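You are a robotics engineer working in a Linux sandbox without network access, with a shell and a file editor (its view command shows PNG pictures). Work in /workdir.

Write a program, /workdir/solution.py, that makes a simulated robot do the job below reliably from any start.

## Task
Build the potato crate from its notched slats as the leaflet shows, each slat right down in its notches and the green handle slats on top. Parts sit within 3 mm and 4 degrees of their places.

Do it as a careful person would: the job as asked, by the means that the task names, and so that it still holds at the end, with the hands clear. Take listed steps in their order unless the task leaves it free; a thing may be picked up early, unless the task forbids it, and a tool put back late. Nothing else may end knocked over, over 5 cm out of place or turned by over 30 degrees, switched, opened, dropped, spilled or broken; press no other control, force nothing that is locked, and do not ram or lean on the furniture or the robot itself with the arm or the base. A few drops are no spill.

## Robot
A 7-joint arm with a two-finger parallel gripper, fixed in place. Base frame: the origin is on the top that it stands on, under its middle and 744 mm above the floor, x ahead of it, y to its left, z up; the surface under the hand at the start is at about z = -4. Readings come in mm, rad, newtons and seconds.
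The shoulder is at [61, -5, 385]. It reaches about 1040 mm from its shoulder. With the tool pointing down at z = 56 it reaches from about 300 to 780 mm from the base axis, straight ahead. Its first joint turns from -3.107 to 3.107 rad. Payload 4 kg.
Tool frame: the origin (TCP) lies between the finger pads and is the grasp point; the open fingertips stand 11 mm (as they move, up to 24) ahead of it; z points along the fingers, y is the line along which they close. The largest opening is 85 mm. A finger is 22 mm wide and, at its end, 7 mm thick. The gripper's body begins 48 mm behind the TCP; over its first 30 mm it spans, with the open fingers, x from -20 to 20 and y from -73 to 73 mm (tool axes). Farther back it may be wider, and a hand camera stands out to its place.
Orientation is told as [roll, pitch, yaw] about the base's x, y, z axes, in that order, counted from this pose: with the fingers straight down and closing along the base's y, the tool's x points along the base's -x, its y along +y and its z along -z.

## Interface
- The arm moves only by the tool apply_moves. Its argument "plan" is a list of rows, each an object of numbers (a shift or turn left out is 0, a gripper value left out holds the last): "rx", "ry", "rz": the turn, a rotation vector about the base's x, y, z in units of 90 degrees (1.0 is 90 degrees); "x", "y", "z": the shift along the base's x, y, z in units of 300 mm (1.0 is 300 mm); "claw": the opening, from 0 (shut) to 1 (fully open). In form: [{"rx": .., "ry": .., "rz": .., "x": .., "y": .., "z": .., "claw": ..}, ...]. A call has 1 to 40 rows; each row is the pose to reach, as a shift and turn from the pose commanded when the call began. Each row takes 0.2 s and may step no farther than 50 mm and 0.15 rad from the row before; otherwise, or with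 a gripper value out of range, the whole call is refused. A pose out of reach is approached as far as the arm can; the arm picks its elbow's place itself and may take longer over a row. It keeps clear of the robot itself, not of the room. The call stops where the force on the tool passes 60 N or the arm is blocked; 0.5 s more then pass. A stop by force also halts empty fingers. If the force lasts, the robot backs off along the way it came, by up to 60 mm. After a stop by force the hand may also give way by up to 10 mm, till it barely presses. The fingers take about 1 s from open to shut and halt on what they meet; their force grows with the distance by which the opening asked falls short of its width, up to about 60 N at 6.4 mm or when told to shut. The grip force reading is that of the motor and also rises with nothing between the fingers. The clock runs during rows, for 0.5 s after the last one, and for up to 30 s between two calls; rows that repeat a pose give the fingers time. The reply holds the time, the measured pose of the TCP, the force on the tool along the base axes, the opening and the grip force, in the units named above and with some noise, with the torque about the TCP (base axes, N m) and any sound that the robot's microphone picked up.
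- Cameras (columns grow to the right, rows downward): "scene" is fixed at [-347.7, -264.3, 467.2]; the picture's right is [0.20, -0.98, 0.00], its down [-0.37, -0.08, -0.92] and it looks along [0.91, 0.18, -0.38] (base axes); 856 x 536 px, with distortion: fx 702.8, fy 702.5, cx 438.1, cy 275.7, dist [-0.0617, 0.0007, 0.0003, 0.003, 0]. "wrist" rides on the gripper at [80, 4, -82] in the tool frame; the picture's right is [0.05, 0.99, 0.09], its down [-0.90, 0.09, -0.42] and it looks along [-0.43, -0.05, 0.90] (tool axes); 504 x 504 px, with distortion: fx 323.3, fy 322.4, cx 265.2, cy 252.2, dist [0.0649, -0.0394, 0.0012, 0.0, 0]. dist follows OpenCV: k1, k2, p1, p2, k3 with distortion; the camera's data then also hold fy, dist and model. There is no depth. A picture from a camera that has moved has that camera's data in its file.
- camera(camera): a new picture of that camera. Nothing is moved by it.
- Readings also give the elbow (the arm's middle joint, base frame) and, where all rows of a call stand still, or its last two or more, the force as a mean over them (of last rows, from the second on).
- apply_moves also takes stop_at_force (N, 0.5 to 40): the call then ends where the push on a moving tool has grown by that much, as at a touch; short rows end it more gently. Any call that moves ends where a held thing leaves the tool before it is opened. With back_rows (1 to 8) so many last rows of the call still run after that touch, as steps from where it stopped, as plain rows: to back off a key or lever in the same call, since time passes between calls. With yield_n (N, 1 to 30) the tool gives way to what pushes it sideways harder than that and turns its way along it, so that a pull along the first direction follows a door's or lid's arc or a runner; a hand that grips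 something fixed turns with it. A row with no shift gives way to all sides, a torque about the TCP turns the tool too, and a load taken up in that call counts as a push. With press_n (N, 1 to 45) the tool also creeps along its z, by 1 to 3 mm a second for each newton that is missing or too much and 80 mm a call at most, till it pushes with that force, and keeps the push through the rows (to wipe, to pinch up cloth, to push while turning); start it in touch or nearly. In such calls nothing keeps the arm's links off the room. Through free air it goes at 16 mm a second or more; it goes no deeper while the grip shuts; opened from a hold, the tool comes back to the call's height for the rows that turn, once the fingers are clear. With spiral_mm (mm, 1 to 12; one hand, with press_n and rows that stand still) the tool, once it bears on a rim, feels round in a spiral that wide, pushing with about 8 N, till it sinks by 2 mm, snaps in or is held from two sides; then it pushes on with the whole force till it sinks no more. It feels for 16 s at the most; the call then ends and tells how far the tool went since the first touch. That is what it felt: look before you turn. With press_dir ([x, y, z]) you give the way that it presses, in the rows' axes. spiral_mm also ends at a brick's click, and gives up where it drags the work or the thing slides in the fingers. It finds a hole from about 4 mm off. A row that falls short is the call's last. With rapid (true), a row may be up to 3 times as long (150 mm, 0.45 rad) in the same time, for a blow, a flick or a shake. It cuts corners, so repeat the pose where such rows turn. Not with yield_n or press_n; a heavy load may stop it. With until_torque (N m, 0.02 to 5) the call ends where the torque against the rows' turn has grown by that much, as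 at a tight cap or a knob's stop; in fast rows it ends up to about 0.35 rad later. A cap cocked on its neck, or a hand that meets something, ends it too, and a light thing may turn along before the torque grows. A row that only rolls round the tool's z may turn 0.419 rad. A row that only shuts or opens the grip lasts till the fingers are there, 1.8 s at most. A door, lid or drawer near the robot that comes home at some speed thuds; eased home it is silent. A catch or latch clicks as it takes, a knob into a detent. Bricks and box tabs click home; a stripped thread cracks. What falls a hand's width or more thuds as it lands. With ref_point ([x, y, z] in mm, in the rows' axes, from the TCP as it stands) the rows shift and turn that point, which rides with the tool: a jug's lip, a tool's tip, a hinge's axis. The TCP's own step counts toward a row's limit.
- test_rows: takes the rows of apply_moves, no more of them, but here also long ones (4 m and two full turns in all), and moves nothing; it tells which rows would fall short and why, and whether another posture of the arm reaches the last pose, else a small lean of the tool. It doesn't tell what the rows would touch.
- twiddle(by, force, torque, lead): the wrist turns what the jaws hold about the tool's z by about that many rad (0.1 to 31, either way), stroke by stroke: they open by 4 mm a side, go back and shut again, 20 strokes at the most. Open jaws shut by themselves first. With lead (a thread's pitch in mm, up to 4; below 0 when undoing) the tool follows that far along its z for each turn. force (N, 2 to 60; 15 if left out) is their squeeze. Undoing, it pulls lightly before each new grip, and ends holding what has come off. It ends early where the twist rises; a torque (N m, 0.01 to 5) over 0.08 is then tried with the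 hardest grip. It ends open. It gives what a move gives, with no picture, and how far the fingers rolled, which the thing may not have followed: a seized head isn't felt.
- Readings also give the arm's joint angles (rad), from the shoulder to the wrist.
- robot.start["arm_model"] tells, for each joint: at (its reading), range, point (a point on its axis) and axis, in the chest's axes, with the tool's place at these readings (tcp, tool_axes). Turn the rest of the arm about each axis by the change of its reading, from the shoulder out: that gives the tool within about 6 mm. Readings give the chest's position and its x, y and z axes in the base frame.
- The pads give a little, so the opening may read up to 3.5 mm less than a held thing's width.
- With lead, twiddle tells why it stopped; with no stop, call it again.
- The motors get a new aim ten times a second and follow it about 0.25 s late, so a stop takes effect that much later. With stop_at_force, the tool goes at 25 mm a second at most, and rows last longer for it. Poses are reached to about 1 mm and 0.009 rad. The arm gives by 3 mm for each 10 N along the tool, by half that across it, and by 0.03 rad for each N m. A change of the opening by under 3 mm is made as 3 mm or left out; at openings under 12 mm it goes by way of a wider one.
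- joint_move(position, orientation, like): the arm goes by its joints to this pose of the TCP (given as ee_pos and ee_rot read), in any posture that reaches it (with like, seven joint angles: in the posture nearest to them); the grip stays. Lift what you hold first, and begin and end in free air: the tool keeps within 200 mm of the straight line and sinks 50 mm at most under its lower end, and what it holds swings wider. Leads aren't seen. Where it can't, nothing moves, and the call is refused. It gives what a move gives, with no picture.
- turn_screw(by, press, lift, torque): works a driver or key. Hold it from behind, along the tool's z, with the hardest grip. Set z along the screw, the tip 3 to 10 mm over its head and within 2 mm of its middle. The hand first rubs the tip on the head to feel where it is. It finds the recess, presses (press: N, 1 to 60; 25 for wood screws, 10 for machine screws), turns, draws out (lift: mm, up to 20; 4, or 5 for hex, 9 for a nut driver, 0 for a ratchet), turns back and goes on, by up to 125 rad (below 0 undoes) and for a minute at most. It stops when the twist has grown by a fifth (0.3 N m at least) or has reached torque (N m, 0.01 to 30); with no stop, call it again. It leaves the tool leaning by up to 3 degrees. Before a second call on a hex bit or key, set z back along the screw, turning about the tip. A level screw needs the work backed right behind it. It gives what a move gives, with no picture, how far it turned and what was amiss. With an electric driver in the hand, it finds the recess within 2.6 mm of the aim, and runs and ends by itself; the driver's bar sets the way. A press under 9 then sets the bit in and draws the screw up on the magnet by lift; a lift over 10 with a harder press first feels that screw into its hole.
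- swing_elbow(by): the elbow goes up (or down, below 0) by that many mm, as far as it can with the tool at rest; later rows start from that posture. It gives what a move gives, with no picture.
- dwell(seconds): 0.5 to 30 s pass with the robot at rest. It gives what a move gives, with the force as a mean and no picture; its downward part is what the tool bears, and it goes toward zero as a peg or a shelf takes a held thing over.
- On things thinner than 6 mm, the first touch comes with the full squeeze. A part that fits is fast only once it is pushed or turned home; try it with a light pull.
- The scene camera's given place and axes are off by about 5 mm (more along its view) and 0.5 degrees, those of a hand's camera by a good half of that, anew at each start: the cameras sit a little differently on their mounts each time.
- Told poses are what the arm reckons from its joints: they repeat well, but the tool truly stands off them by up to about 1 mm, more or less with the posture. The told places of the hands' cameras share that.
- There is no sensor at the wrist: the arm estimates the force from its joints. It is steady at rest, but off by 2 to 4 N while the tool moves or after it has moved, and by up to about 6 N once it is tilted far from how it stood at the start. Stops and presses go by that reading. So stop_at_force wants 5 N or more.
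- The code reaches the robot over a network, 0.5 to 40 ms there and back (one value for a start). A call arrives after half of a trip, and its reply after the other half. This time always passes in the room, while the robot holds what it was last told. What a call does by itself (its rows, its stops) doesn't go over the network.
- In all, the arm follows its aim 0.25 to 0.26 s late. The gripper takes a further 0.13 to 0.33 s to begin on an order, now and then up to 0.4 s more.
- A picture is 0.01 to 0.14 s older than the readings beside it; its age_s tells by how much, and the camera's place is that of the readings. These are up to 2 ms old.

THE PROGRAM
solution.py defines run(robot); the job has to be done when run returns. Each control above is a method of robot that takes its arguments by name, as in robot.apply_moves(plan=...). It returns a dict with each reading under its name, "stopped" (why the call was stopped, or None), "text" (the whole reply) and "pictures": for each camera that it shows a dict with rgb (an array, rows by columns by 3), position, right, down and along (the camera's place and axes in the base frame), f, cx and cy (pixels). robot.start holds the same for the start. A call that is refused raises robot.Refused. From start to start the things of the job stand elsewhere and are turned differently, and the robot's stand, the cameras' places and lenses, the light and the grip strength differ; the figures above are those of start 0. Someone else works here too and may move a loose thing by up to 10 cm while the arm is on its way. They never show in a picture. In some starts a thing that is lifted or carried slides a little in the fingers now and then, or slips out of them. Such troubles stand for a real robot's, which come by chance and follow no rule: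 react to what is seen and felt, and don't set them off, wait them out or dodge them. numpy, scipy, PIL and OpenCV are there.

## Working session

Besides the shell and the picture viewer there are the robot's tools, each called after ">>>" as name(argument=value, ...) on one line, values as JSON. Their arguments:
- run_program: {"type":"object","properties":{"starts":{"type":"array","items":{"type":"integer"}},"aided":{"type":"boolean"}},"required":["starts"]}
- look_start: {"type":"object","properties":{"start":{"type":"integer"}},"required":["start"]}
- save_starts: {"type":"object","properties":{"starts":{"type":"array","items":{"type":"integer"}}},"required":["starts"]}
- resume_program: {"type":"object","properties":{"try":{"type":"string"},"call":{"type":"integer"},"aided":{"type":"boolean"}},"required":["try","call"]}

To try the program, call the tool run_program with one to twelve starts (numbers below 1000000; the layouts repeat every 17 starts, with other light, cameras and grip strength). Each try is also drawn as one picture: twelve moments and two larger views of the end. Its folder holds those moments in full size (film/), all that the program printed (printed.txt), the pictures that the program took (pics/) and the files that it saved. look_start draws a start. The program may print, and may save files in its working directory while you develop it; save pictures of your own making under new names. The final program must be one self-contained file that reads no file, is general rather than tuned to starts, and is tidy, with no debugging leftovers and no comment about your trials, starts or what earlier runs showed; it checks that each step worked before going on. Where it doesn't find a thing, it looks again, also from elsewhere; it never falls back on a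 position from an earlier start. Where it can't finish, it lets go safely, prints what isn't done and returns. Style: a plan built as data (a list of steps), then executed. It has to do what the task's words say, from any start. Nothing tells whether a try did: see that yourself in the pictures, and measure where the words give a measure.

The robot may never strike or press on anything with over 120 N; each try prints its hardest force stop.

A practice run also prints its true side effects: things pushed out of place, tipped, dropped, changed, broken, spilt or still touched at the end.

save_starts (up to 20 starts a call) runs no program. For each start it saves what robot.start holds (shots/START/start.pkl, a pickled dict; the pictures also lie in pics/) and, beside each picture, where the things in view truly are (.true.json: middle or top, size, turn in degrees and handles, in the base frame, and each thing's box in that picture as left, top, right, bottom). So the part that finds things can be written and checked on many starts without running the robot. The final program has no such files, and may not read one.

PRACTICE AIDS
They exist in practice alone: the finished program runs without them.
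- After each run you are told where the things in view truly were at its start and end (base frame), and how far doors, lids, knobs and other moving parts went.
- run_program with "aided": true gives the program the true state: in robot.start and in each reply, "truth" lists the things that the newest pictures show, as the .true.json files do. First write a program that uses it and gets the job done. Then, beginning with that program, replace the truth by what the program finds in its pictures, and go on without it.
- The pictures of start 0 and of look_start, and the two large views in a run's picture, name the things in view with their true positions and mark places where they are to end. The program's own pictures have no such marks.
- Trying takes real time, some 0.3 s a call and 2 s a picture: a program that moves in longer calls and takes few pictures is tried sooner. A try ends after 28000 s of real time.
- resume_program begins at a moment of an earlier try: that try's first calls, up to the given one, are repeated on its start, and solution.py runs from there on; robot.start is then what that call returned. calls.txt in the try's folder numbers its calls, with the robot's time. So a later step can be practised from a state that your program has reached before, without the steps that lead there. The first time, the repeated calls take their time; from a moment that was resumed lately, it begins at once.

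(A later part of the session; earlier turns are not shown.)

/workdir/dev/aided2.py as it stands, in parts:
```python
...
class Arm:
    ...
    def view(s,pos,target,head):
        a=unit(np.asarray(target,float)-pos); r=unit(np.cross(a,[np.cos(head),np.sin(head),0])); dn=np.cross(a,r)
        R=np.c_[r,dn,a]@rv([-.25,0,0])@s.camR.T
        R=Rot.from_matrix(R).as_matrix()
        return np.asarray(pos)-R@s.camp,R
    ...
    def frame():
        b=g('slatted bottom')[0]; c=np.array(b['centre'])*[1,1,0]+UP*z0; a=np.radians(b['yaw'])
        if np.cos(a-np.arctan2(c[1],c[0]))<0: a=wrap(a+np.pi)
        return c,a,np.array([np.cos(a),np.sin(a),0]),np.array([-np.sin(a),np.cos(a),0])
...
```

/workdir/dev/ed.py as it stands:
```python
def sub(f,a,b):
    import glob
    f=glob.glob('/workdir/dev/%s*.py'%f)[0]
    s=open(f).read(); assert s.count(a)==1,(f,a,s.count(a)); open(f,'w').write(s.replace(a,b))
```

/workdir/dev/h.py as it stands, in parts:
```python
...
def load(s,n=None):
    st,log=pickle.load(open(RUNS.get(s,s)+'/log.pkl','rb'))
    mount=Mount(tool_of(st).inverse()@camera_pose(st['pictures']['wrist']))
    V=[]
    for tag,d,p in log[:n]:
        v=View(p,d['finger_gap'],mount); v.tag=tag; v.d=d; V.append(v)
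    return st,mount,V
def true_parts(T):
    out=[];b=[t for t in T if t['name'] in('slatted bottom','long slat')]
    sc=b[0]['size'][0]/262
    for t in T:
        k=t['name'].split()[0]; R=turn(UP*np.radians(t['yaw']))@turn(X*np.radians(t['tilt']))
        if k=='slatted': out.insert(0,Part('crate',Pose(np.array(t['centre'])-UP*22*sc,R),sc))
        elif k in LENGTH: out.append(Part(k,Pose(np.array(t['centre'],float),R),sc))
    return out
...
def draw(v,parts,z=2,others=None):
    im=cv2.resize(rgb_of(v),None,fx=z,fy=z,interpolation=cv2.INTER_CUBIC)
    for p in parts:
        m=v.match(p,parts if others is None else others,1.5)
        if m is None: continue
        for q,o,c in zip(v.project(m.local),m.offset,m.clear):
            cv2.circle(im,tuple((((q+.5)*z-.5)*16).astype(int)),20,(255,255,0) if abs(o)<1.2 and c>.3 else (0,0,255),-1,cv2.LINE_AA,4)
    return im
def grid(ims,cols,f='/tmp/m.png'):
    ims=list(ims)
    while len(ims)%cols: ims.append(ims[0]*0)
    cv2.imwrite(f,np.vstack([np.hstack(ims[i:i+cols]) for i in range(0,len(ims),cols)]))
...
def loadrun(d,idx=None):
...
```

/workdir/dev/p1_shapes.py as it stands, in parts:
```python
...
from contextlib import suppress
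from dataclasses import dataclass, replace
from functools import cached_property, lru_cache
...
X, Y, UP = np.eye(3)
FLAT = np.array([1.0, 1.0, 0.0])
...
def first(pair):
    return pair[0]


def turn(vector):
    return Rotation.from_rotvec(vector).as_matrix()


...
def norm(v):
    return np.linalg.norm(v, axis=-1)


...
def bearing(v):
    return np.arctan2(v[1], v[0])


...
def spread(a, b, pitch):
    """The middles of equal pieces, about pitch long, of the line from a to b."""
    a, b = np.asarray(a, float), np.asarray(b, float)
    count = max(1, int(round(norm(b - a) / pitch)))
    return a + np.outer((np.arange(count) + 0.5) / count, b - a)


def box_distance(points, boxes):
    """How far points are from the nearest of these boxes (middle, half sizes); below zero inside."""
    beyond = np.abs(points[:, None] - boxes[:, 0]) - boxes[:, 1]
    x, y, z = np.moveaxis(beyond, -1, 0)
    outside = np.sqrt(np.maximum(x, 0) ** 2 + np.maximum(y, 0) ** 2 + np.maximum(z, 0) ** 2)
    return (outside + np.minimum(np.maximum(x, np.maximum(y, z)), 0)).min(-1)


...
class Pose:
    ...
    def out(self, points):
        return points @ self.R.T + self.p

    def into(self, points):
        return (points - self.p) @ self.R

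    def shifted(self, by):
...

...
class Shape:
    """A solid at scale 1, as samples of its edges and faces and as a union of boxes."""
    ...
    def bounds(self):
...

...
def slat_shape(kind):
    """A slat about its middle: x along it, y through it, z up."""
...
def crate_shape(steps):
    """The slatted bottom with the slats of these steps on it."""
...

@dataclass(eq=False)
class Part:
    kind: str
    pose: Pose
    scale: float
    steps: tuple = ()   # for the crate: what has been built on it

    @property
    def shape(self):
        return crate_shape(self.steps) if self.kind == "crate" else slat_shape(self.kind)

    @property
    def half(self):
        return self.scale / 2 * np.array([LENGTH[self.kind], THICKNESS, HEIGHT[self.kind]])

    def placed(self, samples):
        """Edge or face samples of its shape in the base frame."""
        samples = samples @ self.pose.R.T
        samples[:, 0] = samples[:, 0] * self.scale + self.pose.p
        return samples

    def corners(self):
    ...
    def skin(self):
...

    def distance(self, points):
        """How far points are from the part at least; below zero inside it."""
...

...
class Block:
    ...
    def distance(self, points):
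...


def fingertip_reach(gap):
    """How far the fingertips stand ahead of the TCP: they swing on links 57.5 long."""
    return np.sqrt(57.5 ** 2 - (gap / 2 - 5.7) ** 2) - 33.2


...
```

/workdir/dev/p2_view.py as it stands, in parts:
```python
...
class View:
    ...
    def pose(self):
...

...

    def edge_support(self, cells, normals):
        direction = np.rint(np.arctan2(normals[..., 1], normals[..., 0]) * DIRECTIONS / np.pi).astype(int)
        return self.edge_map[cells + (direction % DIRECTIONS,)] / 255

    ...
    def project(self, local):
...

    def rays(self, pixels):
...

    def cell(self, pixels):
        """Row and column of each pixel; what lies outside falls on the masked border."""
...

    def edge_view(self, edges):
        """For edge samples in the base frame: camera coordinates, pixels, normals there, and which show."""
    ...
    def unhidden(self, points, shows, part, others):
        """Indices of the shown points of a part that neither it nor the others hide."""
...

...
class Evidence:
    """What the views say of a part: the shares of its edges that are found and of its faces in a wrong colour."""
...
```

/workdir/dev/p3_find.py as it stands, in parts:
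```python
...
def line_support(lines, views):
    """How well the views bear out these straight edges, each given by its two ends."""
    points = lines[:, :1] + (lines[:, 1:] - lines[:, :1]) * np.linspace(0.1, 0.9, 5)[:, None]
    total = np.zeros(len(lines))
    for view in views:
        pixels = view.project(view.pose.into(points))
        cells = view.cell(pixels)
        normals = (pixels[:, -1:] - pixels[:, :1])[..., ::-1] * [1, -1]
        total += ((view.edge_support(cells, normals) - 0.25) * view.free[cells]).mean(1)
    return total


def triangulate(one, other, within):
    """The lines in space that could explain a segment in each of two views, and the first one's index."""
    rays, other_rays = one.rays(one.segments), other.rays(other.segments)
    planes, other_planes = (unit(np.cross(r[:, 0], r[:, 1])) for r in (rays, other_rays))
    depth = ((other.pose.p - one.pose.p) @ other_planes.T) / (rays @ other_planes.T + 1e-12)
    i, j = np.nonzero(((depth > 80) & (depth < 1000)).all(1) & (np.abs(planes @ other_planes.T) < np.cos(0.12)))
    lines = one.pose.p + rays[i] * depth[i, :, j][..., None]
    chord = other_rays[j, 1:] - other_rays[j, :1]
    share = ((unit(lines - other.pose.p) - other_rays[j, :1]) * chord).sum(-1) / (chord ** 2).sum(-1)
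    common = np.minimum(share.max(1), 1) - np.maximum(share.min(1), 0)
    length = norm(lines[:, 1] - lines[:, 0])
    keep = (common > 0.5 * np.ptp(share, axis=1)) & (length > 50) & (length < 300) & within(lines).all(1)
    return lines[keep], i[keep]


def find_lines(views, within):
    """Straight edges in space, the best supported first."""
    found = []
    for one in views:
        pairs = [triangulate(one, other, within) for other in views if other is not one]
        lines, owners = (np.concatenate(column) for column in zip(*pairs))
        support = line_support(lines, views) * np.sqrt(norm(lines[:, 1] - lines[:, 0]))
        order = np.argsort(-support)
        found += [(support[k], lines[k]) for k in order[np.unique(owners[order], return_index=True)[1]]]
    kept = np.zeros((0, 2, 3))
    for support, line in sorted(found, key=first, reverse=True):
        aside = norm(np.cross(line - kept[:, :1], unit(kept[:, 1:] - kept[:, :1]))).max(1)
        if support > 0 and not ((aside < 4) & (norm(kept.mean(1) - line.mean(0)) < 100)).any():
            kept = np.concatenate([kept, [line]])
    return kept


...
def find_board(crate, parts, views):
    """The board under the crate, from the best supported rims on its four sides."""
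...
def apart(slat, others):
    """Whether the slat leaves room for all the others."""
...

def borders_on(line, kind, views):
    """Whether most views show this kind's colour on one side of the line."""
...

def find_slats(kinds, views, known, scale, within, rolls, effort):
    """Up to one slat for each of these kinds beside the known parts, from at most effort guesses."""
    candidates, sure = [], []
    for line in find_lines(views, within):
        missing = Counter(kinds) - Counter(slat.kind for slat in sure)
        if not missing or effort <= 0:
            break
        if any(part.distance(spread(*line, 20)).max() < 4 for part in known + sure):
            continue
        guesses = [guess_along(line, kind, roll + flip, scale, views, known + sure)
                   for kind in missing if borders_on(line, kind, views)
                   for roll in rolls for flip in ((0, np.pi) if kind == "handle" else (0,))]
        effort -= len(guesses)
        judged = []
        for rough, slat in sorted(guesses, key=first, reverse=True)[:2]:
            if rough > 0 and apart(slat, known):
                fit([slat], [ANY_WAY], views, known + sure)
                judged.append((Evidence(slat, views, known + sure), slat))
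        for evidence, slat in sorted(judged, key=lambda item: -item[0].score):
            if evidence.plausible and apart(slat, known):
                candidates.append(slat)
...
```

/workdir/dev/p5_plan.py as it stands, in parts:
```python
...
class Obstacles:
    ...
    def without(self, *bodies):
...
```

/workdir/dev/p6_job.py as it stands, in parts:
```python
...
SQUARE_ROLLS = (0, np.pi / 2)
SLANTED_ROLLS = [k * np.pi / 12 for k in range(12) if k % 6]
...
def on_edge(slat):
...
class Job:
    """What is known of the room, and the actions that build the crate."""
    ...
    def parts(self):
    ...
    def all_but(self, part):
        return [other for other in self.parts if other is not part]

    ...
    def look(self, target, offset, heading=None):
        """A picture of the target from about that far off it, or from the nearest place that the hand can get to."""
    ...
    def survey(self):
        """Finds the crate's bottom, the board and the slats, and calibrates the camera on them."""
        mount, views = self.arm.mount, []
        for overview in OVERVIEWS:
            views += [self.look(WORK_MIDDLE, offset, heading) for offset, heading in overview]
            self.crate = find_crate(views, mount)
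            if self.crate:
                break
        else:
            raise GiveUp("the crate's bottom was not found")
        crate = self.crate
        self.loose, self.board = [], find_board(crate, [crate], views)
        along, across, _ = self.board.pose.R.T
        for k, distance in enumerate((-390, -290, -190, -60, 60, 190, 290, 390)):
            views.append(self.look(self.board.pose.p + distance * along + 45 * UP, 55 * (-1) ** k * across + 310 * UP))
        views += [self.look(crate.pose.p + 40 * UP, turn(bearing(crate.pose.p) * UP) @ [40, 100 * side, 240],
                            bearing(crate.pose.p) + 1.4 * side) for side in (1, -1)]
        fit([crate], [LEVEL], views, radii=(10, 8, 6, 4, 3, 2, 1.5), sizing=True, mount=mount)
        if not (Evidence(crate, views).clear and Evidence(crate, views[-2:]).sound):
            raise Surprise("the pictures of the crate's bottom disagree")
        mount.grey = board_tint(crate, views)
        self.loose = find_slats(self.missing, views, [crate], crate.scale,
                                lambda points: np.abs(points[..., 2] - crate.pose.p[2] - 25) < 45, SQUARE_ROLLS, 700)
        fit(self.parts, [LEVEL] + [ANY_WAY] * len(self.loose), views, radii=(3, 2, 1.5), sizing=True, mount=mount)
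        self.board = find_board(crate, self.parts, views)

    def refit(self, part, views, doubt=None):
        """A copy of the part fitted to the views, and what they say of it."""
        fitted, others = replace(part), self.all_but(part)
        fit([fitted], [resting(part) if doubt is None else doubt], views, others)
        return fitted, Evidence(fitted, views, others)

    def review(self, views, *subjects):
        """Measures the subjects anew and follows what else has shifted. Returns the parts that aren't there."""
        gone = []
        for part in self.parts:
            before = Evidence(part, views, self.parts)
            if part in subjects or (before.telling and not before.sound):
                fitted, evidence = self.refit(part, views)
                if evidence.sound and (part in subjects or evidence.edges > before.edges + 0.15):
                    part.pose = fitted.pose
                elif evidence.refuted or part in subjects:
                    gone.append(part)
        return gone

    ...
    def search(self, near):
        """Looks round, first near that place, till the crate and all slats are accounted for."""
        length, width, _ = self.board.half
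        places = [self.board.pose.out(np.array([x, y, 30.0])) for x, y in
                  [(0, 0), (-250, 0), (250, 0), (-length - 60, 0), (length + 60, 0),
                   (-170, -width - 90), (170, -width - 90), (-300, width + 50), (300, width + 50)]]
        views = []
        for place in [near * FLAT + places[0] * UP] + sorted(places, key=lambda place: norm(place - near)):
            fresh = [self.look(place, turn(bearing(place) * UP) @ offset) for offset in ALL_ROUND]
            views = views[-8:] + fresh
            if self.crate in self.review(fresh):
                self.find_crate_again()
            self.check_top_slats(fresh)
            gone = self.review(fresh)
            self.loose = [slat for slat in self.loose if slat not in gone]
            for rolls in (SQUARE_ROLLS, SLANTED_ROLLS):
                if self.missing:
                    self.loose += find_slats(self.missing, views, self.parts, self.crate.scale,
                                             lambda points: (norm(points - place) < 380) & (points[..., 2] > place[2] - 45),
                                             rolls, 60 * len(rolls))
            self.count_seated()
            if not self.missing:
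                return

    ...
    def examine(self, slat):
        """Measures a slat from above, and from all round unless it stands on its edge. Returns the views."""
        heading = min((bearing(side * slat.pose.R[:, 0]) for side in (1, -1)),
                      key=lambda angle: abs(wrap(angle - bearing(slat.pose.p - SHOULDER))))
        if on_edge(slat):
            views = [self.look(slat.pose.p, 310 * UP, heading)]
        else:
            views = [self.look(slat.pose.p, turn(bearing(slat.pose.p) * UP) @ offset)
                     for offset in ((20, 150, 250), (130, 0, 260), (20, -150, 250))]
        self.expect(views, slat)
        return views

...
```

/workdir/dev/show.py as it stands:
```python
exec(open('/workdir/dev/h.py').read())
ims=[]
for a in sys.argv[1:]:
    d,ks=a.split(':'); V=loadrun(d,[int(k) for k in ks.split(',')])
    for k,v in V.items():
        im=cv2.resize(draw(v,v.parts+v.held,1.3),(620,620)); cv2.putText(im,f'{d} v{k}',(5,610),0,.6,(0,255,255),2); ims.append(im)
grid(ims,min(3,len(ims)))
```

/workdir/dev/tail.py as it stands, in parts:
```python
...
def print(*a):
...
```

```bash
cd /workdir && OMP_NUM_THREADS=1 python dev/show.py 012_start14:19,39 012_start10:6 ; grep -E "< (survey|search)" runs/012_start10/log.txt | cut -c1-1100; grep -E "count_seated|review" runs/012_start10/log.txt | grep -v "> count" | head -40 | cut -c1-100 | awk 'NR%5==0'
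```

```text
   36 < survey (np.float64(0.9389496432429588), array([-0.81, -3.1 , -1.22]), array([401.  , 155.  ,   5.75]), 9, [crate[510.8  90.6   6.9] yaw-133.2 up[-0. -0.  1.], handle[431.7 197.8  33.4] yaw-132.1 up[ 0.   -0.01  1.  ], long[389.2  -9.4  27.8] yaw-42.2 up[-0.   -0.01  1.  ], long[359.8 -42.   27.7] yaw137.9 up[0. 0. 1.], short[652.  237.1  27.4] yaw-42.1 up[0. 0. 1.], long[330.2 -74.5  27.7] yaw137.9 up[0. 0. 1.], long[255.9 -60.   27.7] yaw-39.8 up[-0. -0.  1.], short[681.4 269.8  27.3] yaw-42.2 up[-0.  0.  1.], short[711.1 302.5  27.3] yaw-42.1 up[-0.    0.01  1.  ], short[740.6 335.2  27.4] yaw137.9 up[ 0.   -0.01  1.  ]])
   72 < search ([], 0, [crate[510.8  90.6   6.9] yaw-133.2 up[-0. -0.  1.], handle[431.7 197.8  33.4] yaw-132.1 up[ 0.   -0.01  1.  ], long[389.2  -9.4  27.8] yaw-42.2 up[-0.   -0.01  1.  ], long[359.8 -42.   27.7] yaw137.9 up[0. 0. 1.], short[652.  237.1  27.4] yaw-42.1 up[0. 0. 1.], long[330.2 -74.5  27.7] yaw137.9 up[0. 0. 1.], long[255.9 -60.   27.7] yaw-39.8 up[-0. -0.  1.], short[681.4 269.8  27.3] yaw-42.2 up[-0.  0.  1.], short[711.1 302.5  27.3] yaw-42.1 up[-0.    0.01  1.  ], short[740.6 335.2  27.4] yaw137.9 up[ 0.   -0.01  1.  ], handle[770.  367.8  33. ] yaw137.9 up[-0.  0.  1.]])
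   77 < search ([], 10, [crate[513.3  91.9   7.4] yaw-133.1 up[ 0. -0.  1.]])
   41 < count_seated 0
   52 < count_seated 0
   69 < count_seated 0
   72 < count_seated 0
   73 < count_seated 1
   73 < count_seated 2
   74 < count_seated 3
   74 < count_seated 4
```

View /tmp/m.png

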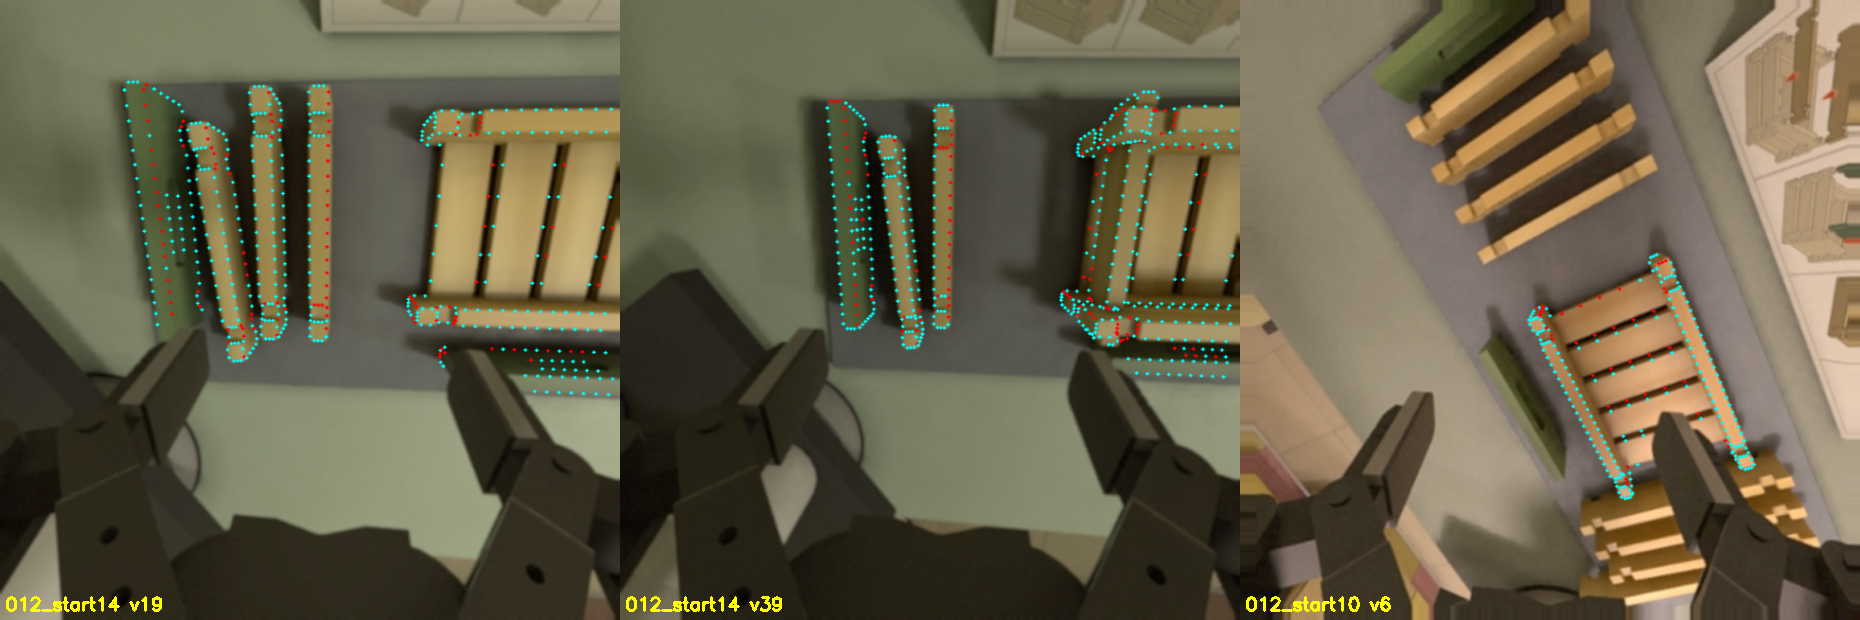

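```bash
cd /workdir && cat > dev/t9.py <<'E'
exec(open('/workdir/dev/h.py').read())
V=loadrun('012_start10',range(0,36))
P=V[35].parts; h=[p for p in P if p.kind=='handle'][-1]; print(h.pose.p)
vs=[V[k] for k in range(14)]
print(Evidence(h,vs,P),[(k,Evidence(h,[V[k]],P)) for k in range(30) if Evidence(h,[V[k]],P).seen])
c=P[0]
L=find_lines(vs,lambda points: np.abs(points[..., 2] - c.pose.p[2] - 25) < 45)
print(len(L),[(i,round(norm(l[1]-l[0])),borders_on(l,'handle',vs)) for i,l in enumerate(L) if h.distance(spread(*l,20)).max()<4])
ks=[k for k in range(14) if Evidence(h,[V[k]],P).seen>30][-3:]
grid([cv2.resize(draw(V[k],[h],1.3,P),(600,600)) for k in ks],3)
E
OMP_NUM_THREADS=1 python dev/t9.py
```

```text
[770.05 367.85  33.02]
<n283 e0.87 x0.73 c0.01 s191> [(0, <n58 e0.70 x0.26 c0.03 s25>), (1, <n16 e0.40 x0.56 c0.00 s7>), (4, <n52 e0.91 x0.75 c0.00 s41>), (5, <n86 e0.90 x0.81 c0.00 s64>), (6, <n57 e0.84 x0.64 c0.00 s41>), (13, <n14 e0.69 x0.75 c0.00 s13>), (17, <n40 e0.88 x0.78 c0.00 s33>), (21, <n23 e0.80 x0.78 c0.00 s20>), (26, <n84 e0.80 x0.86 c0.00 s55>), (27, <n89 e0.75 x0.84 c0.00 s55>), (28, <n94 e0.84 x0.70 c0.00 s65>), (29, <n94 e0.88 x0.72 c0.00 s69>)]
742 [(341, 169, np.True_), (373, 104, np.True_), (413, 89, np.True_), (448, 51, np.True_), (488, 52, np.True_), (577, 55, np.True_)]
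```

View /tmp/m.png

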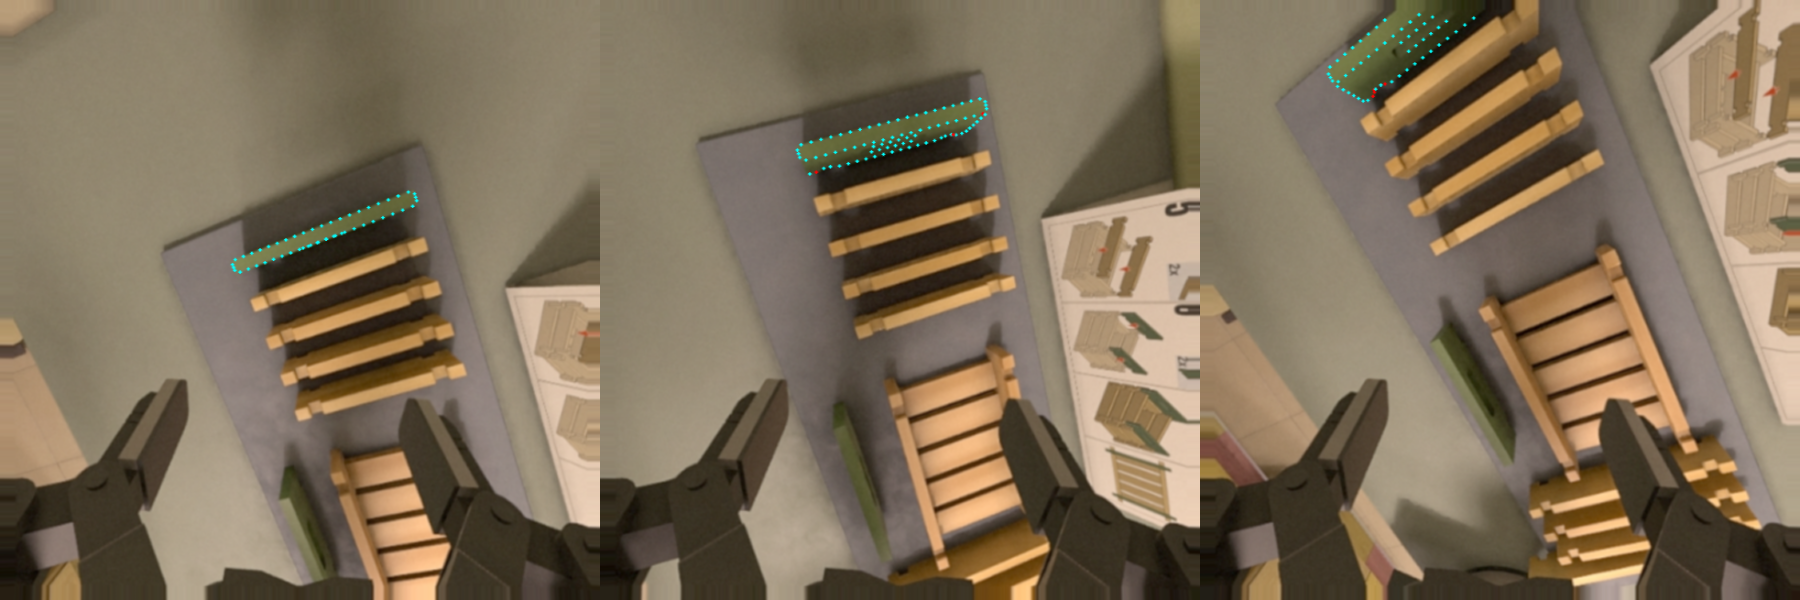

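```bash
cd /workdir && python - <<'E'
exec(open('/workdir/dev/ed.py').read())
sub('p2','''    def edge_support(self''','''    def unexplained(self, parts):
        """The segments that lie on no edge of these parts."""
        covered = np.zeros_like(self.free)
        for part in parts:
            edges = part.placed(part.shape.edges)
            shown = edges[self.unhidden(edges[:, 0], self.edge_view(edges)[-1], part, parts)]
            strokes = self.project(self.pose.into(shown[:, :1] + shown[:, 1:2] * [[-5], [5]]))
            cv2.polylines(covered, list(np.rint(strokes).astype(np.int32)), False, 1, 2)
        return self.segments[covered[self.cell(dotted(self.segments, 9))].mean(1) < 0.75]

    def edge_support(self''')
sub('p1','''def box_distance(''','''def dotted(lines, count):
    """So many points along each of these lines, which are given by their two ends."""
    return lines[:, :1] + (lines[:, 1:] - lines[:, :1]) * ((np.arange(count) + 0.5) / count)[:, None]


def box_distance(''')
sub('p3','''    points = lines[:, :1] + (lines[:, 1:] - lines[:, :1]) * np.linspace(0.1, 0.9, 5)[:, None]
    total = np.zeros(len(lines))
''','''    points, total = dotted(lines, 5), np.zeros(len(lines))
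''')
sub('p3','''def triangulate(one, other, within):''','''def triangulate(one, other, segments, within):''')
sub('p3','''one.rays(one.segments), other.rays(other.segments)''','''one.rays(segments[one]), other.rays(segments[other])''')
sub('p3','''def find_lines(views, within):
    """Straight edges in space, the best supported first."""
    found = []
''','''def find_lines(views, within, known=()):
    """Straight edges in space other than those of the known parts, the best supported first."""
    segments, found = {view: view.unexplained(known) for view in views}, []
''')
sub('p3','triangulate(one, other, within) for','triangulate(one, other, segments, within) for')
sub('p3','for line in find_lines(views, within):','for line in find_lines(views, within, known):')
sub('p6','''        self.loose = find_slats(self.missing, views, [crate], crate.scale,
                                lambda points: np.abs(points[..., 2] - crate.pose.p[2] - 25) < 45, SQUARE_ROLLS, 700)
''','''        self.find_missing(views, lambda points: np.abs(points[..., 2] - crate.pose.p[2] - 25) < 45, [SQUARE_ROLLS] * 4)
''')
sub('p6','''    def refit(self''','''    def find_missing(self, views, within, passes):
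        for rolls in passes:
            if self.missing:
                self.loose += find_slats(self.missing, views, self.parts, self.crate.scale, within, rolls)

    def refit(self''')
sub('p6','''            for rolls in (SQUARE_ROLLS, SLANTED_ROLLS):
                if self.missing:
                    self.loose += find_slats(self.missing, views, self.parts, self.crate.scale,
                                             lambda points: (norm(points - place) < 380) & (points[..., 2] > place[2] - 45),
                                             rolls, 60 * len(rolls))
''','''            self.find_missing(views, lambda points: (norm(points - place) < 380) & (points[..., 2] > place[2] - 45),
                              [SQUARE_ROLLS, SLANTED_ROLLS])
''')
sub('p3','''def find_slats(kinds, views, known, scale, within, rolls, effort):
    """Up to one slat for each of these kinds beside the known parts, from at most effort guesses."""
    candidates, sure = [], []
''','''def find_slats(kinds, views, known, scale, within, rolls, effort=60):
    """Up to one slat for each of these kinds beside the known parts, guessed along at most effort lines."""
    candidates, sure = [], []
''')
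sub('p3','effort -= len(guesses)','effort -= bool(guesses)')
sub('p6','''        if on_edge(slat):
            views = [self.look(slat.pose.p, 310 * UP, heading)]
        else:
            views = [self.look(slat.pose.p, turn(bearing(slat.pose.p) * UP) @ offset)
                     for offset in ((20, 150, 250), (130, 0, 260), (20, -150, 250))]
''','''        views = [self.look(slat.pose.p, 310 * UP, heading)] if on_edge(slat) else []
        if not views or not self.refit(slat, views)[1].clear:
            views += [self.look(slat.pose.p, turn(bearing(slat.pose.p) * UP) @ offset)
                      for offset in ((20, 150, 250), (130, 0, 260), (20, -150, 250))]
''')
sub('p6','unless it stands on its edge.','unless it clearly stands on its edge.')
E
cat > dev/t10.py <<'E'
exec(open('/workdir/dev/h.py').read())
for d in sys.argv[1:]:
    d=os.path.basename(d)
    V=loadrun(d,range(15)); st=pickle.load(open('/workdir/runs/'+d+'/log.pkl','rb'))[0]
    T=true_parts(st['truth'])[1:]; c=V[14].parts[0]; vs=[V[k] for k in range(14)]
    j=Job.__new__(Job); j.crate=c; j.loose=[]; t=time.process_time(); n=[]
    for _ in range(4):
        j.find_missing(vs,lambda points: np.abs(points[..., 2] - c.pose.p[2] - 25) < 45,[SQUARE_ROLLS]); n.append(len(j.loose))
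    err=[min(norm(s.pose.p-t_.pose.p) for t_ in T if t_.kind==s.kind) for s in j.loose]
    E=[Evidence(s,vs,j.parts) for s in j.loose]
    print(d,n,'maxerr %.1f'%max(err),'min e %.2f x %.2f maxc %.2f'%(min(e.edges for e in E),min(e.ends for e in E),max(e.miscoloured for e in E)),Evidence(c,vs),Evidence(c,vs[-2:]),'%.0fs'%(time.process_time()-t))
E
ls -d runs/01[02]_start* | OMP_NUM_THREADS=1 xargs -n 8 -P 2 python dev/t10.py
```

```text
010_start2 [10, 10, 10, 10] maxerr 0.7 min e 0.79 x 0.60 maxc 0.28 <n2490 e0.85 x0.77 c0.00 s1946> <n453 e0.84 x0.75 c0.00 s345> 10s
010_start3 [9, 10, 10, 10] maxerr 1.2 min e 0.77 x 0.53 maxc 0.01 <n2499 e0.87 x0.81 c0.00 s2045> <n454 e0.82 x0.80 c0.00 s344> 13s
010_start4 [7, 8, 8, 8] maxerr 1.4 min e 0.79 x 0.64 maxc 0.00 <n2527 e0.84 x0.78 c0.00 s1972> <n443 e0.81 x0.71 c0.00 s316> 23s
010_start5 [9, 10, 10, 10] maxerr 1.6 min e 0.80 x 0.61 maxc 0.00 <n2324 e0.83 x0.73 c0.00 s1726> <n407 e0.81 x0.68 c0.00 s283> 12s
010_start6 [10, 10, 10, 10] maxerr 2.1 min e 0.77 x 0.56 maxc 0.03 <n2447 e0.83 x0.76 c0.00 s1868> <n455 e0.83 x0.75 c0.00 s343> 11s
010_start7 [8, 9, 10, 10] maxerr 1.5 min e 0.78 x 0.63 maxc 0.06 <n2361 e0.85 x0.76 c0.00 s1835> <n437 e0.85 x0.73 c0.00 s331> 18s
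012_start10 [6, 7, 7, 7] maxerr 1.0 min e 0.79 x 0.57 maxc 0.00 <n2698 e0.84 x0.78 c0.00 s2101> <n464 e0.86 x0.77 c0.00 s363> 24s
012_start11 [10, 10, 10, 10] maxerr 1.0 min e 0.80 x 0.67 maxc 0.02 <n2223 e0.84 x0.75 c0.00 s1680> <n426 e0.83 x0.71 c0.00 s311> 7s
012_start12 [9, 10, 10, 10] maxerr 1.7 min e 0.77 x 0.60 maxc 0.02 <n2611 e0.87 x0.80 c0.00 s2130> <n463 e0.86 x0.79 c0.00 s371> 13s
012_start13 [6, 8, 8, 8] maxerr 0.9 min e 0.79 x 0.63 maxc 0.05 <n2571 e0.86 x0.79 c0.00 s2048> <n442 e0.85 x0.74 c0.00 s336> 20s
012_start14 [10, 10, 10, 10] maxerr 1.7 min e 0.76 x 0.57 maxc 0.05 <n2315 e0.84 x0.77 c0.00 s1797> <n432 e0.84 x0.76 c0.00 s330> 10s
012_start15 [7, 8, 9, 10] maxerr 1.0 min e 0.79 x 0.59 maxc 0.00 <n2484 e0.86 x0.78 c0.00 s1972> <n460 e0.85 x0.74 c0.00 s351> 22s
012_start16 [9, 10, 10, 10] maxerr 1.1 min e 0.78 x 0.60 maxc 0.04 <n2420 e0.86 x0.77 c0.00 s1913> <n437 e0.82 x0.68 c0.00 s307> 14s
012_start17 [7, 8, 8, 8] maxerr 0.8 min e 0.69 x 0.44 maxc 0.04 <n2422 e0.85 x0.76 c0.00 s1898> <n397 e0.83 x0.72 c0.00 s296> 22s
012_start8 [9, 10, 10, 10] maxerr 1.0 min e 0.77 x 0.54 maxc 0.03 <n2523 e0.84 x0.75 c0.00 s1942> <n451 e0.84 x0.73 c0.00 s340> 15s
012_start9 [7, 10, 10, 10] maxerr 1.1 min e 0.82 x 0.60 maxc 0.02 <n2368 e0.86 x0.79 c0.00 s1891> <n455 e0.81 x0.74 c0.00 s331> 12s
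```

```bash
cd /workdir && cat > dev/t9.py <<'E'
exec(open('/workdir/dev/h.py').read())
V=loadrun('012_start10',range(15)); c=V[14].parts[0]; vs=[V[k] for k in range(14)]
j=Job.__new__(Job); j.crate=c; j.loose=[]; w=lambda points: np.abs(points[..., 2] - c.pose.p[2] - 25) < 45
j.find_missing(vs,w,[SQUARE_ROLLS]*2); print(j.missing)
L=find_lines(vs,w,j.parts); b=Pose(*V[14].state['board'][:2])
miss=[p for p in V[14].parts[1:] if apart(p,j.loose)]
print(len(L),[[i for i,l in enumerate(L) if h.distance(spread(*l,20)).max()<4][:5] for h in miss])
im=np.full((700,1100,3),255,np.uint8)
f=lambda p:tuple((b.into(p)[:2]*[.8,-.8]+[550,400]).astype(int))
for p in V[14].parts:
    for q in p.skin(): cv2.circle(im,f(q),1,(0,0,255) if p in miss else (0,180,0))
n=0
for l in L:
    if any(borders_on(l,k,vs) for k in set(j.missing)):
        cv2.line(im,f(l[0]),f(l[1]),(255,0,0)); n+=1
        if n>70: break
cv2.imwrite('/tmp/m.png',im)
E
OMP_NUM_THREADS=1 python dev/t9.py
```

```text
['short', 'short', 'handle']
612 [[130, 142, 210, 304, 518], [120, 138, 165, 295, 315]]
```

View /tmp/m.png

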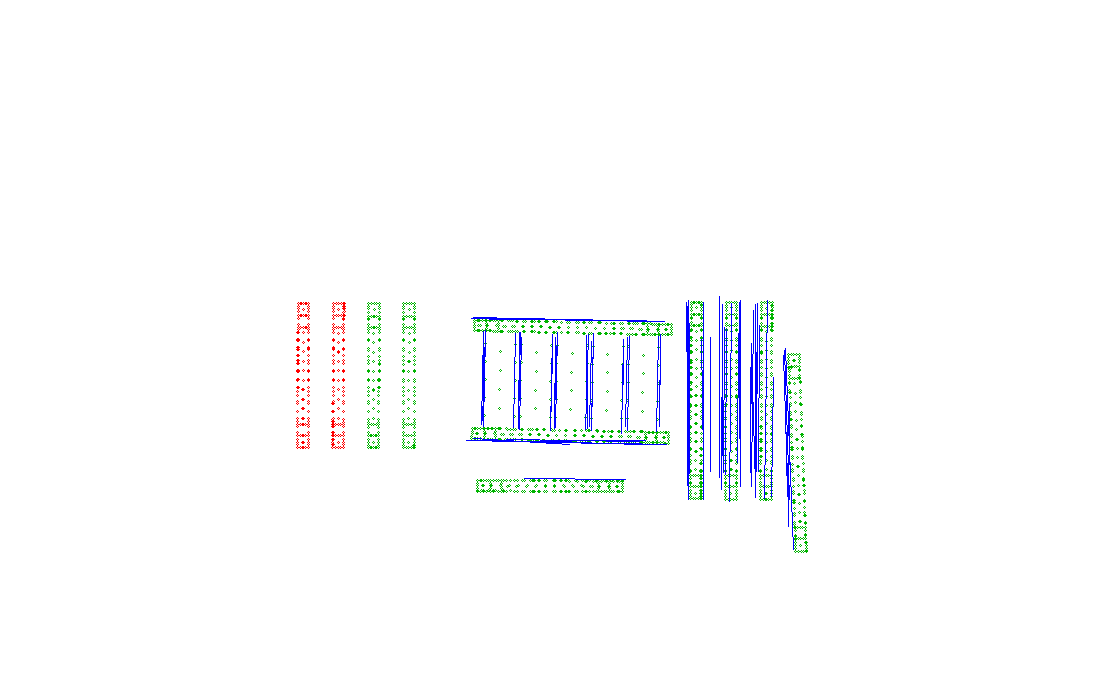

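```bash
cd /workdir && python - <<'E'
exec(open('/workdir/dev/ed.py').read())
sub('p2','''    def unexplained(self, parts):
        """The segments that lie on no edge of these parts."""
        covered = np.zeros_like(self.free)
''','''    def without(self, parts):
        """The view with the edges of these parts masked out."""
        rest, free = copy(self), self.free.copy()
''')
sub('p2','''[[-5], [5]]))
            cv2.polylines(covered, list(np.rint(strokes).astype(np.int32)), False, 1, 2)
        return self.segments[covered[self.cell(dotted(self.segments, 9))].mean(1) < 0.75]
''','''[[-11], [11]]))
            cv2.polylines(free, list(np.rint(strokes).astype(np.int32)), False, 0, 2)
        unexplained = free[self.cell(dotted(self.segments, 9))].mean(1) > 0.25
        rest.free, rest.edge_map, rest.segments = free, self.edge_map, self.segments[unexplained]
        return rest
''')
sub('p1','from dataclasses','from copy import copy\nfrom dataclasses')
sub('p3','''def triangulate(one, other, segments, within):''','''def triangulate(one, other, within):''')
sub('p3','''one.rays(segments[one]), other.rays(segments[other])''','''one.rays(one.segments), other.rays(other.segments)''')
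sub('p3','''def find_lines(views, within, known=()):
    """Straight edges in space other than those of the known parts, the best supported first."""
    segments, found = {view: view.unexplained(known) for view in views}, []
''','''def find_lines(views, within):
    """Straight edges in space, the best supported first."""
    found = []
''')
sub('p3','triangulate(one, other, segments, within) for','triangulate(one, other, within) for')
sub('p3','for line in find_lines(views, within, known):','for line in find_lines([view.without(known) for view in views], within):')
sub('p3','rolls, effort=60)','rolls, effort)')
sub('p6','''        for rolls in passes:
            if self.missing:
                self.loose += find_slats(self.missing, views, self.parts, self.crate.scale, within, rolls)
''','''        for rolls, effort in passes:
            if self.missing:
                self.loose += find_slats(self.missing, views, self.parts, self.crate.scale, within, rolls, effort)
''')
sub('p6',''' < 45, [SQUARE_ROLLS] * 4)''',''' < 45,
                          [(SQUARE_ROLLS, effort) for effort in (40, 60, 60, 250)])''')
sub('p6','[SQUARE_ROLLS, SLANTED_ROLLS]','[(SQUARE_ROLLS, 60), (SLANTED_ROLLS, 40)]')
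E
sed -i 's/for _ in range(4):/for ef in (40,60,60,250):/; s/\[SQUARE_ROLLS\])/[(SQUARE_ROLLS,ef)])/; s/,Evidence(c,vs),Evidence(c,vs\[-2:\])//' dev/t10.py
ls -d runs/01[02]_start* | OMP_NUM_THREADS=1 xargs -n 8 -P 2 python dev/t10.py
```

```text
010_start2 [9, 10, 10, 10] maxerr 0.6 min e 0.79 x 0.60 maxc 0.28 9s
010_start3 [7, 10, 10, 10] maxerr 1.1 min e 0.77 x 0.53 maxc 0.01 10s
010_start4 [7, 10, 10, 10] maxerr 1.4 min e 0.79 x 0.64 maxc 0.00 13s
010_start5 [8, 10, 10, 10] maxerr 1.6 min e 0.80 x 0.61 maxc 0.00 9s
010_start6 [8, 10, 10, 10] maxerr 2.1 min e 0.77 x 0.56 maxc 0.03 10s
010_start7 [7, 10, 10, 10] maxerr 1.5 min e 0.78 x 0.63 maxc 0.06 12s
012_start10 [6, 9, 10, 10] maxerr 1.0 min e 0.78 x 0.57 maxc 0.01 19s
012_start11 [10, 10, 10, 10] maxerr 1.0 min e 0.80 x 0.67 maxc 0.02 7s
012_start12 [7, 10, 10, 10] maxerr 1.7 min e 0.77 x 0.60 maxc 0.02 10s
012_start13 [6, 8, 9, 10] maxerr 0.9 min e 0.79 x 0.63 maxc 0.05 21s
012_start14 [9, 10, 10, 10] maxerr 1.7 min e 0.76 x 0.57 maxc 0.05 8s
012_start15 [7, 10, 10, 10] maxerr 1.0 min e 0.79 x 0.59 maxc 0.00 10s
012_start16 [9, 10, 10, 10] maxerr 1.1 min e 0.78 x 0.60 maxc 0.04 11s
012_start17 [6, 9, 10, 10] maxerr 0.8 min e 0.69 x 0.44 maxc 0.04 17s
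012_start8 [9, 10, 10, 10] maxerr 1.0 min e 0.77 x 0.54 maxc 0.03 13s
012_start9 [7, 10, 10, 10] maxerr 1.1 min e 0.82 x 0.60 maxc 0.02 9s
```

```bash
cd /workdir && cat > dev/t9.py <<'E'
exec(open('/workdir/dev/h.py').read())
V=loadrun('012_start17',range(15)); P=V[14].parts; vs=[V[k] for k in range(14)]
h=min(P,key=lambda p:Evidence(p,vs,P).ends); print(h.kind,h.pose.p,h.pose.R[2])
ks=[k for k in range(14) if Evidence(h,[V[k]],P).seen>30]
print([(k,Evidence(h,[V[k]],P)) for k in ks])
grid([cv2.resize(draw(V[k],[h],1.3,P),(600,600)) for k in sorted(ks,key=lambda k:norm(V[k].pose.p-h.pose.p))[:3]],3)
E
OMP_NUM_THREADS=1 python dev/t9.py
```

```text
long [ 210.65 -189.98    2.43] [-0.    1.    0.01]
[(0, <n35 e0.49 x0.26 c0.00 s9>), (1, <n89 e0.69 x0.43 c0.00 s43>), (2, <n120 e0.65 x0.24 c0.00 s44>), (3, <n84 e0.56 x0.26 c0.00 s24>), (8, <n63 e0.54 x0.35 c0.00 s20>), (9, <n120 e0.68 x0.45 c0.00 s56>), (10, <n123 e0.62 x0.53 c0.00 s52>), (11, <n114 e0.86 x0.62 c0.00 s79>)]
```

View /tmp/m.png

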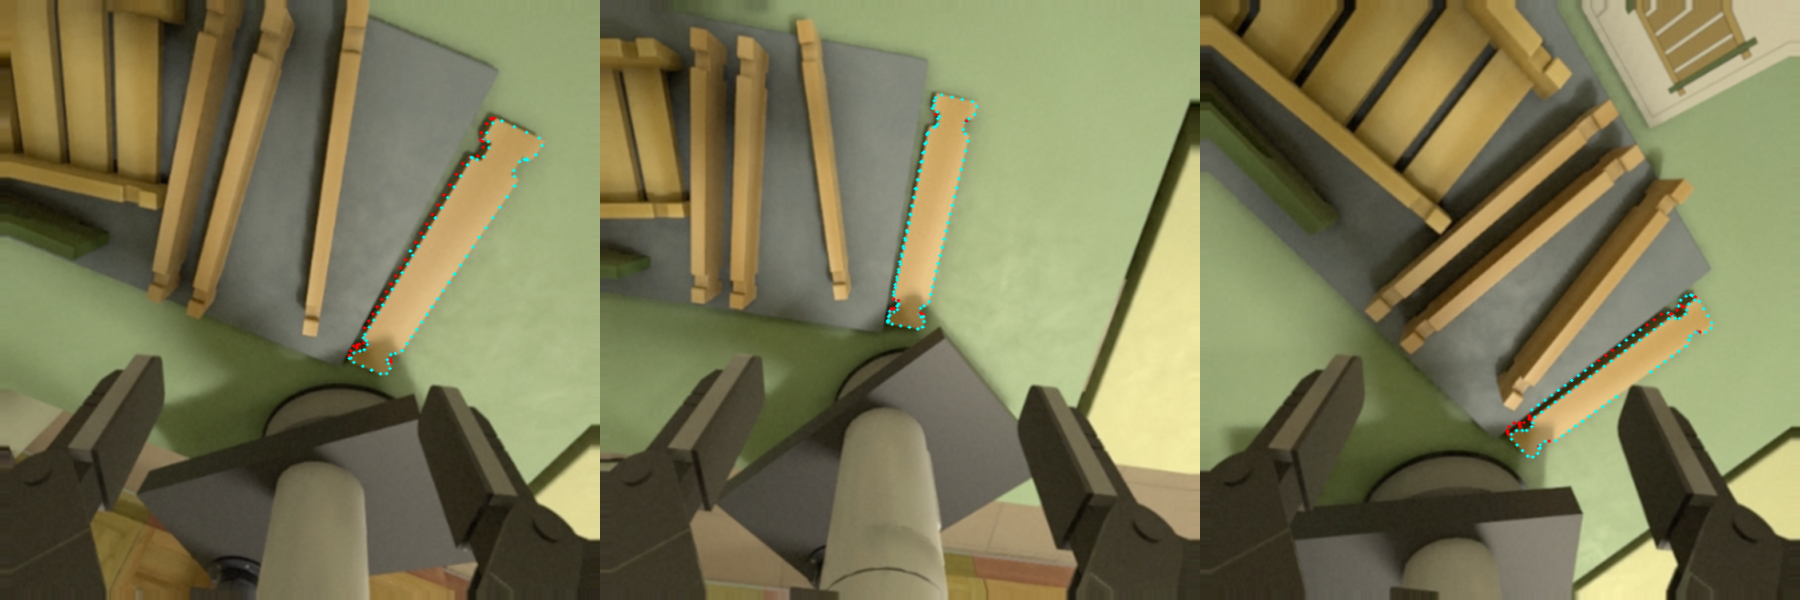

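```bash
cd /workdir && python - <<'E'
exec(open('/workdir/dev/ed.py').read())
f='dev/p1_shapes.py'; s=open(f).read()
a=s.index('@dataclass(eq=False)\nclass Part:'); b=s.index('def fingertip_reach')
s=s[:a]+'''class Body:
    """Something with a shape, a pose and a scale."""

    def placed(self, samples):
        """Edge or face samples of its shape in the base frame."""
        samples = samples @ self.pose.R.T
        samples[:, 0] = samples[:, 0] * self.scale + self.pose.p
        return samples

    def distance(self, points):
        """How far points are from the body at least; below zero inside it."""
        local = self.pose.into(points) / self.scale
        distance = box_distance(local, self.shape.bounds)
        near = distance < 45
        if near.any():
            distance[near] = box_distance(local[near], self.shape.boxes)
        return distance * self.scale

    def hides(self, points, eye, margin):
        """Which points the body, grown by margin, hides from the eye."""
        boxes = self.shape.boxes * self.scale
        eye = self.pose.into(eye)
        rays = self.pose.into(points) - eye
        enter, leave = 0.0, 1.0
        for axis in range(3):
            inverse = 1 / (rays[:, axis, None] + 1e-9)
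            middle = (boxes[:, 0, axis] - eye[axis]) * inverse
            reach = (boxes[:, 1, axis] + margin) * np.abs(inverse)
            enter, leave = np.maximum(enter, middle - reach), np.minimum(leave, middle + reach)
        return (enter < leave).any(1)


@dataclass(eq=False)
class Part(Body):
    """A slat, or the crate."""
    kind: str
    pose: Pose
    scale: float
    steps: tuple = ()   # for the crate: what has been built on it

    @property
    def shape(self):
        return crate_shape(self.steps) if self.kind == "crate" else slat_shape(self.kind)

    @property
    def half(self):
        return self.scale * self.shape.bounds[0, 1]

    def core(self):
        """Points spread over a slat's middle plane."""
        grid = np.array(list(itertools.product(np.linspace(-0.7, 0.7, 9), [0], (-0.5, 0, 0.5))))
        return self.pose.out(grid * self.half)

    def skin(self):
        return self.pose.out(self.scale * np.concatenate([self.shape.edges[:, 0], self.shape.faces[:, 0]]))


class Block(Body):
    """A fixed obstacle."""

    def __init__(self, pose, half):
        self.pose, self.half, self.scale = pose, np.array(half, float), 1.0
        self.shape = Shape(np.zeros((0, 4, 3)), np.zeros((0, 2, 3)), np.array([[np.zeros(3), self.half]]))


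'''+s[b:]
open(f,'w').write(s)
sub('p6','''    @property
    def steps_left(self):''','''    @property
    def scene(self):
        """What may hide a part: the others, and the board's rim."""
        return self.parts + [Block(self.board.pose.shifted(-3 * UP), self.board.half - 3 * FLAT)]

    @property
    def steps_left(self):''')
sub('p6',"return [other for other in self.parts if other is not part]","return [other for other in self.scene if other is not part]")
sub('p6',"find_slats(self.missing, views, self.parts,","find_slats(self.missing, views, self.scene,")
sub('p6',"before = Evidence(part, views, self.parts)","before = Evidence(part, views, self.scene)")
sub('p3','''    points, total = dotted(lines, 5), np.zeros(len(lines))
''','''    points, total, seen = dotted(lines, 5), np.zeros(len(lines)), np.ones(len(lines))
''')
sub('p3','''view.free[cells]).mean(1)
    return total
''','''view.free[cells]).mean(1)
        seen += view.free[cells].mean(1)
    return total / np.sqrt(seen)
''')
E
grep -n "corners()" dev/p*.py
sed -i 's/j.loose=\[\];/j.loose=[]; j.board=Block(Pose(*V[14].state["board"][:2]),V[14].state["board"][2]);/; s/vs,j.parts)/vs,j.scene)/' dev/t10.py
cat >> dev/t10.py <<'E'
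    B=[t for t in max((r['truth'] for _,r,_ in pickle.load(open('/workdir/runs/'+d+'/log.pkl','rb'))[1][:4]),key=len) if 'board' in t['name']][0]
    for b in (find_board(c,[c],vs[:4]),find_board(c,j.parts,vs)): print('   board',b.pose.into(np.array(B['centre']))[:2].round(),(2*b.half[:2]-B['size'][:2]).round(),round((np.degrees(bearing(b.pose.R[:,0]))-B['yaw']+90)%180-90),end='')
    print()
E
ls -d runs/01[02]_start* | OMP_NUM_THREADS=1 xargs -n 8 -P 2 python dev/t10.py | paste - - | cut -c1-170
```

```text
010_start2 [10, 10, 10, 10] maxerr 0.7 min e 0.79 x 0.60 maxc 0.28 6s	   board [-26.   0.] [-57.   0.] 0   board [ 3. -1.] [ 5. -2.] 0
010_start3 [9, 10, 10, 10] maxerr 1.1 min e 0.77 x 0.53 maxc 0.01 10s	   board [ 1. -0.] [-3.  1.] 0   board [ 0. -1.] [-1. -1.] 0
010_start4 [8, 10, 10, 10] maxerr 1.4 min e 0.79 x 0.65 maxc 0.00 10s	   board [-4.  0.] [-10.  -1.] 0   board [-0.  0.] [-2. -1.] 0
010_start5 [10, 10, 10, 10] maxerr 1.6 min e 0.81 x 0.61 maxc 0.00 6s	   board [-48.  -0.] [-14.  -1.] 0   board [ 1. -0.] [ 4. -1.] 0
010_start6 [10, 10, 10, 10] maxerr 2.1 min e 0.77 x 0.56 maxc 0.03 9s	   board [1. 1.] [-4.  0.] 0   board [1. 1.] [0. 0.] 0
010_start7 [9, 10, 10, 10] maxerr 1.5 min e 0.78 x 0.63 maxc 0.06 10s	   board [-1. -1.] [-2.  1.] 0   board [1. 0.] [-2. -1.] 0
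012_start10 [7, 10, 10, 10] maxerr 1.0 min e 0.78 x 0.57 maxc 0.01 11s	   board [-24.   2.] [-52.  -2.] 0   board [1. 1.] [-2. -4.] 0
012_start11 [10, 10, 10, 10] maxerr 1.0 min e 0.80 x 0.67 maxc 0.02 5s	   board [-15.   1.] [-37.  -2.] 0   board [ 0. -1.] [-3. -2.] 0
012_start12 [10, 10, 10, 10] maxerr 1.7 min e 0.77 x 0.60 maxc 0.02 9s	   board [5. 0.] [-2.  1.] 0   board [3. 1.] [ 2. -1.] 0
012_start13 [7, 10, 10, 10] maxerr 0.9 min e 0.79 x 0.63 maxc 0.05 11s	   board [-13.  -1.] [-31.  -3.] 0   board [-0.  0.] [-1. -1.] 0
012_start14 [10, 10, 10, 10] maxerr 1.7 min e 0.76 x 0.57 maxc 0.05 9s	   board [30. -1.] [-53.   0.] 0   board [ 2. -1.] [-1.  0.] 0
012_start15 [8, 10, 10, 10] maxerr 1.0 min e 0.79 x 0.59 maxc 0.00 11s	   board [20.  1.] [-41.  -1.] 0   board [18.  1.] [-41.  -1.] 0
012_start16 [10, 10, 10, 10] maxerr 1.1 min e 0.78 x 0.60 maxc 0.04 8s	   board [24.  0.] [-43.   0.] 0   board [-0.  0.] [1. 0.] 0
012_start17 [7, 10, 10, 10] maxerr 0.8 min e 0.69 x 0.44 maxc 0.04 12s	   board [-17.   1.] [-35.  -1.] 0   board [1. 0.] [-3. -3.] 0
012_start8 [10, 10, 10, 10] maxerr 1.0 min e 0.77 x 0.54 maxc 0.03 9s	   board [17. -1.] [-30.   0.] 0   board [15. -0.] [-30.  -2.] 0
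012_start9 [10, 10, 10, 10] maxerr 1.1 min e 0.82 x 0.60 maxc 0.02 6s	   board [-0.  0.] [-5.  0.] 0   board [-0. -1.] [-1. -2.] 0
```

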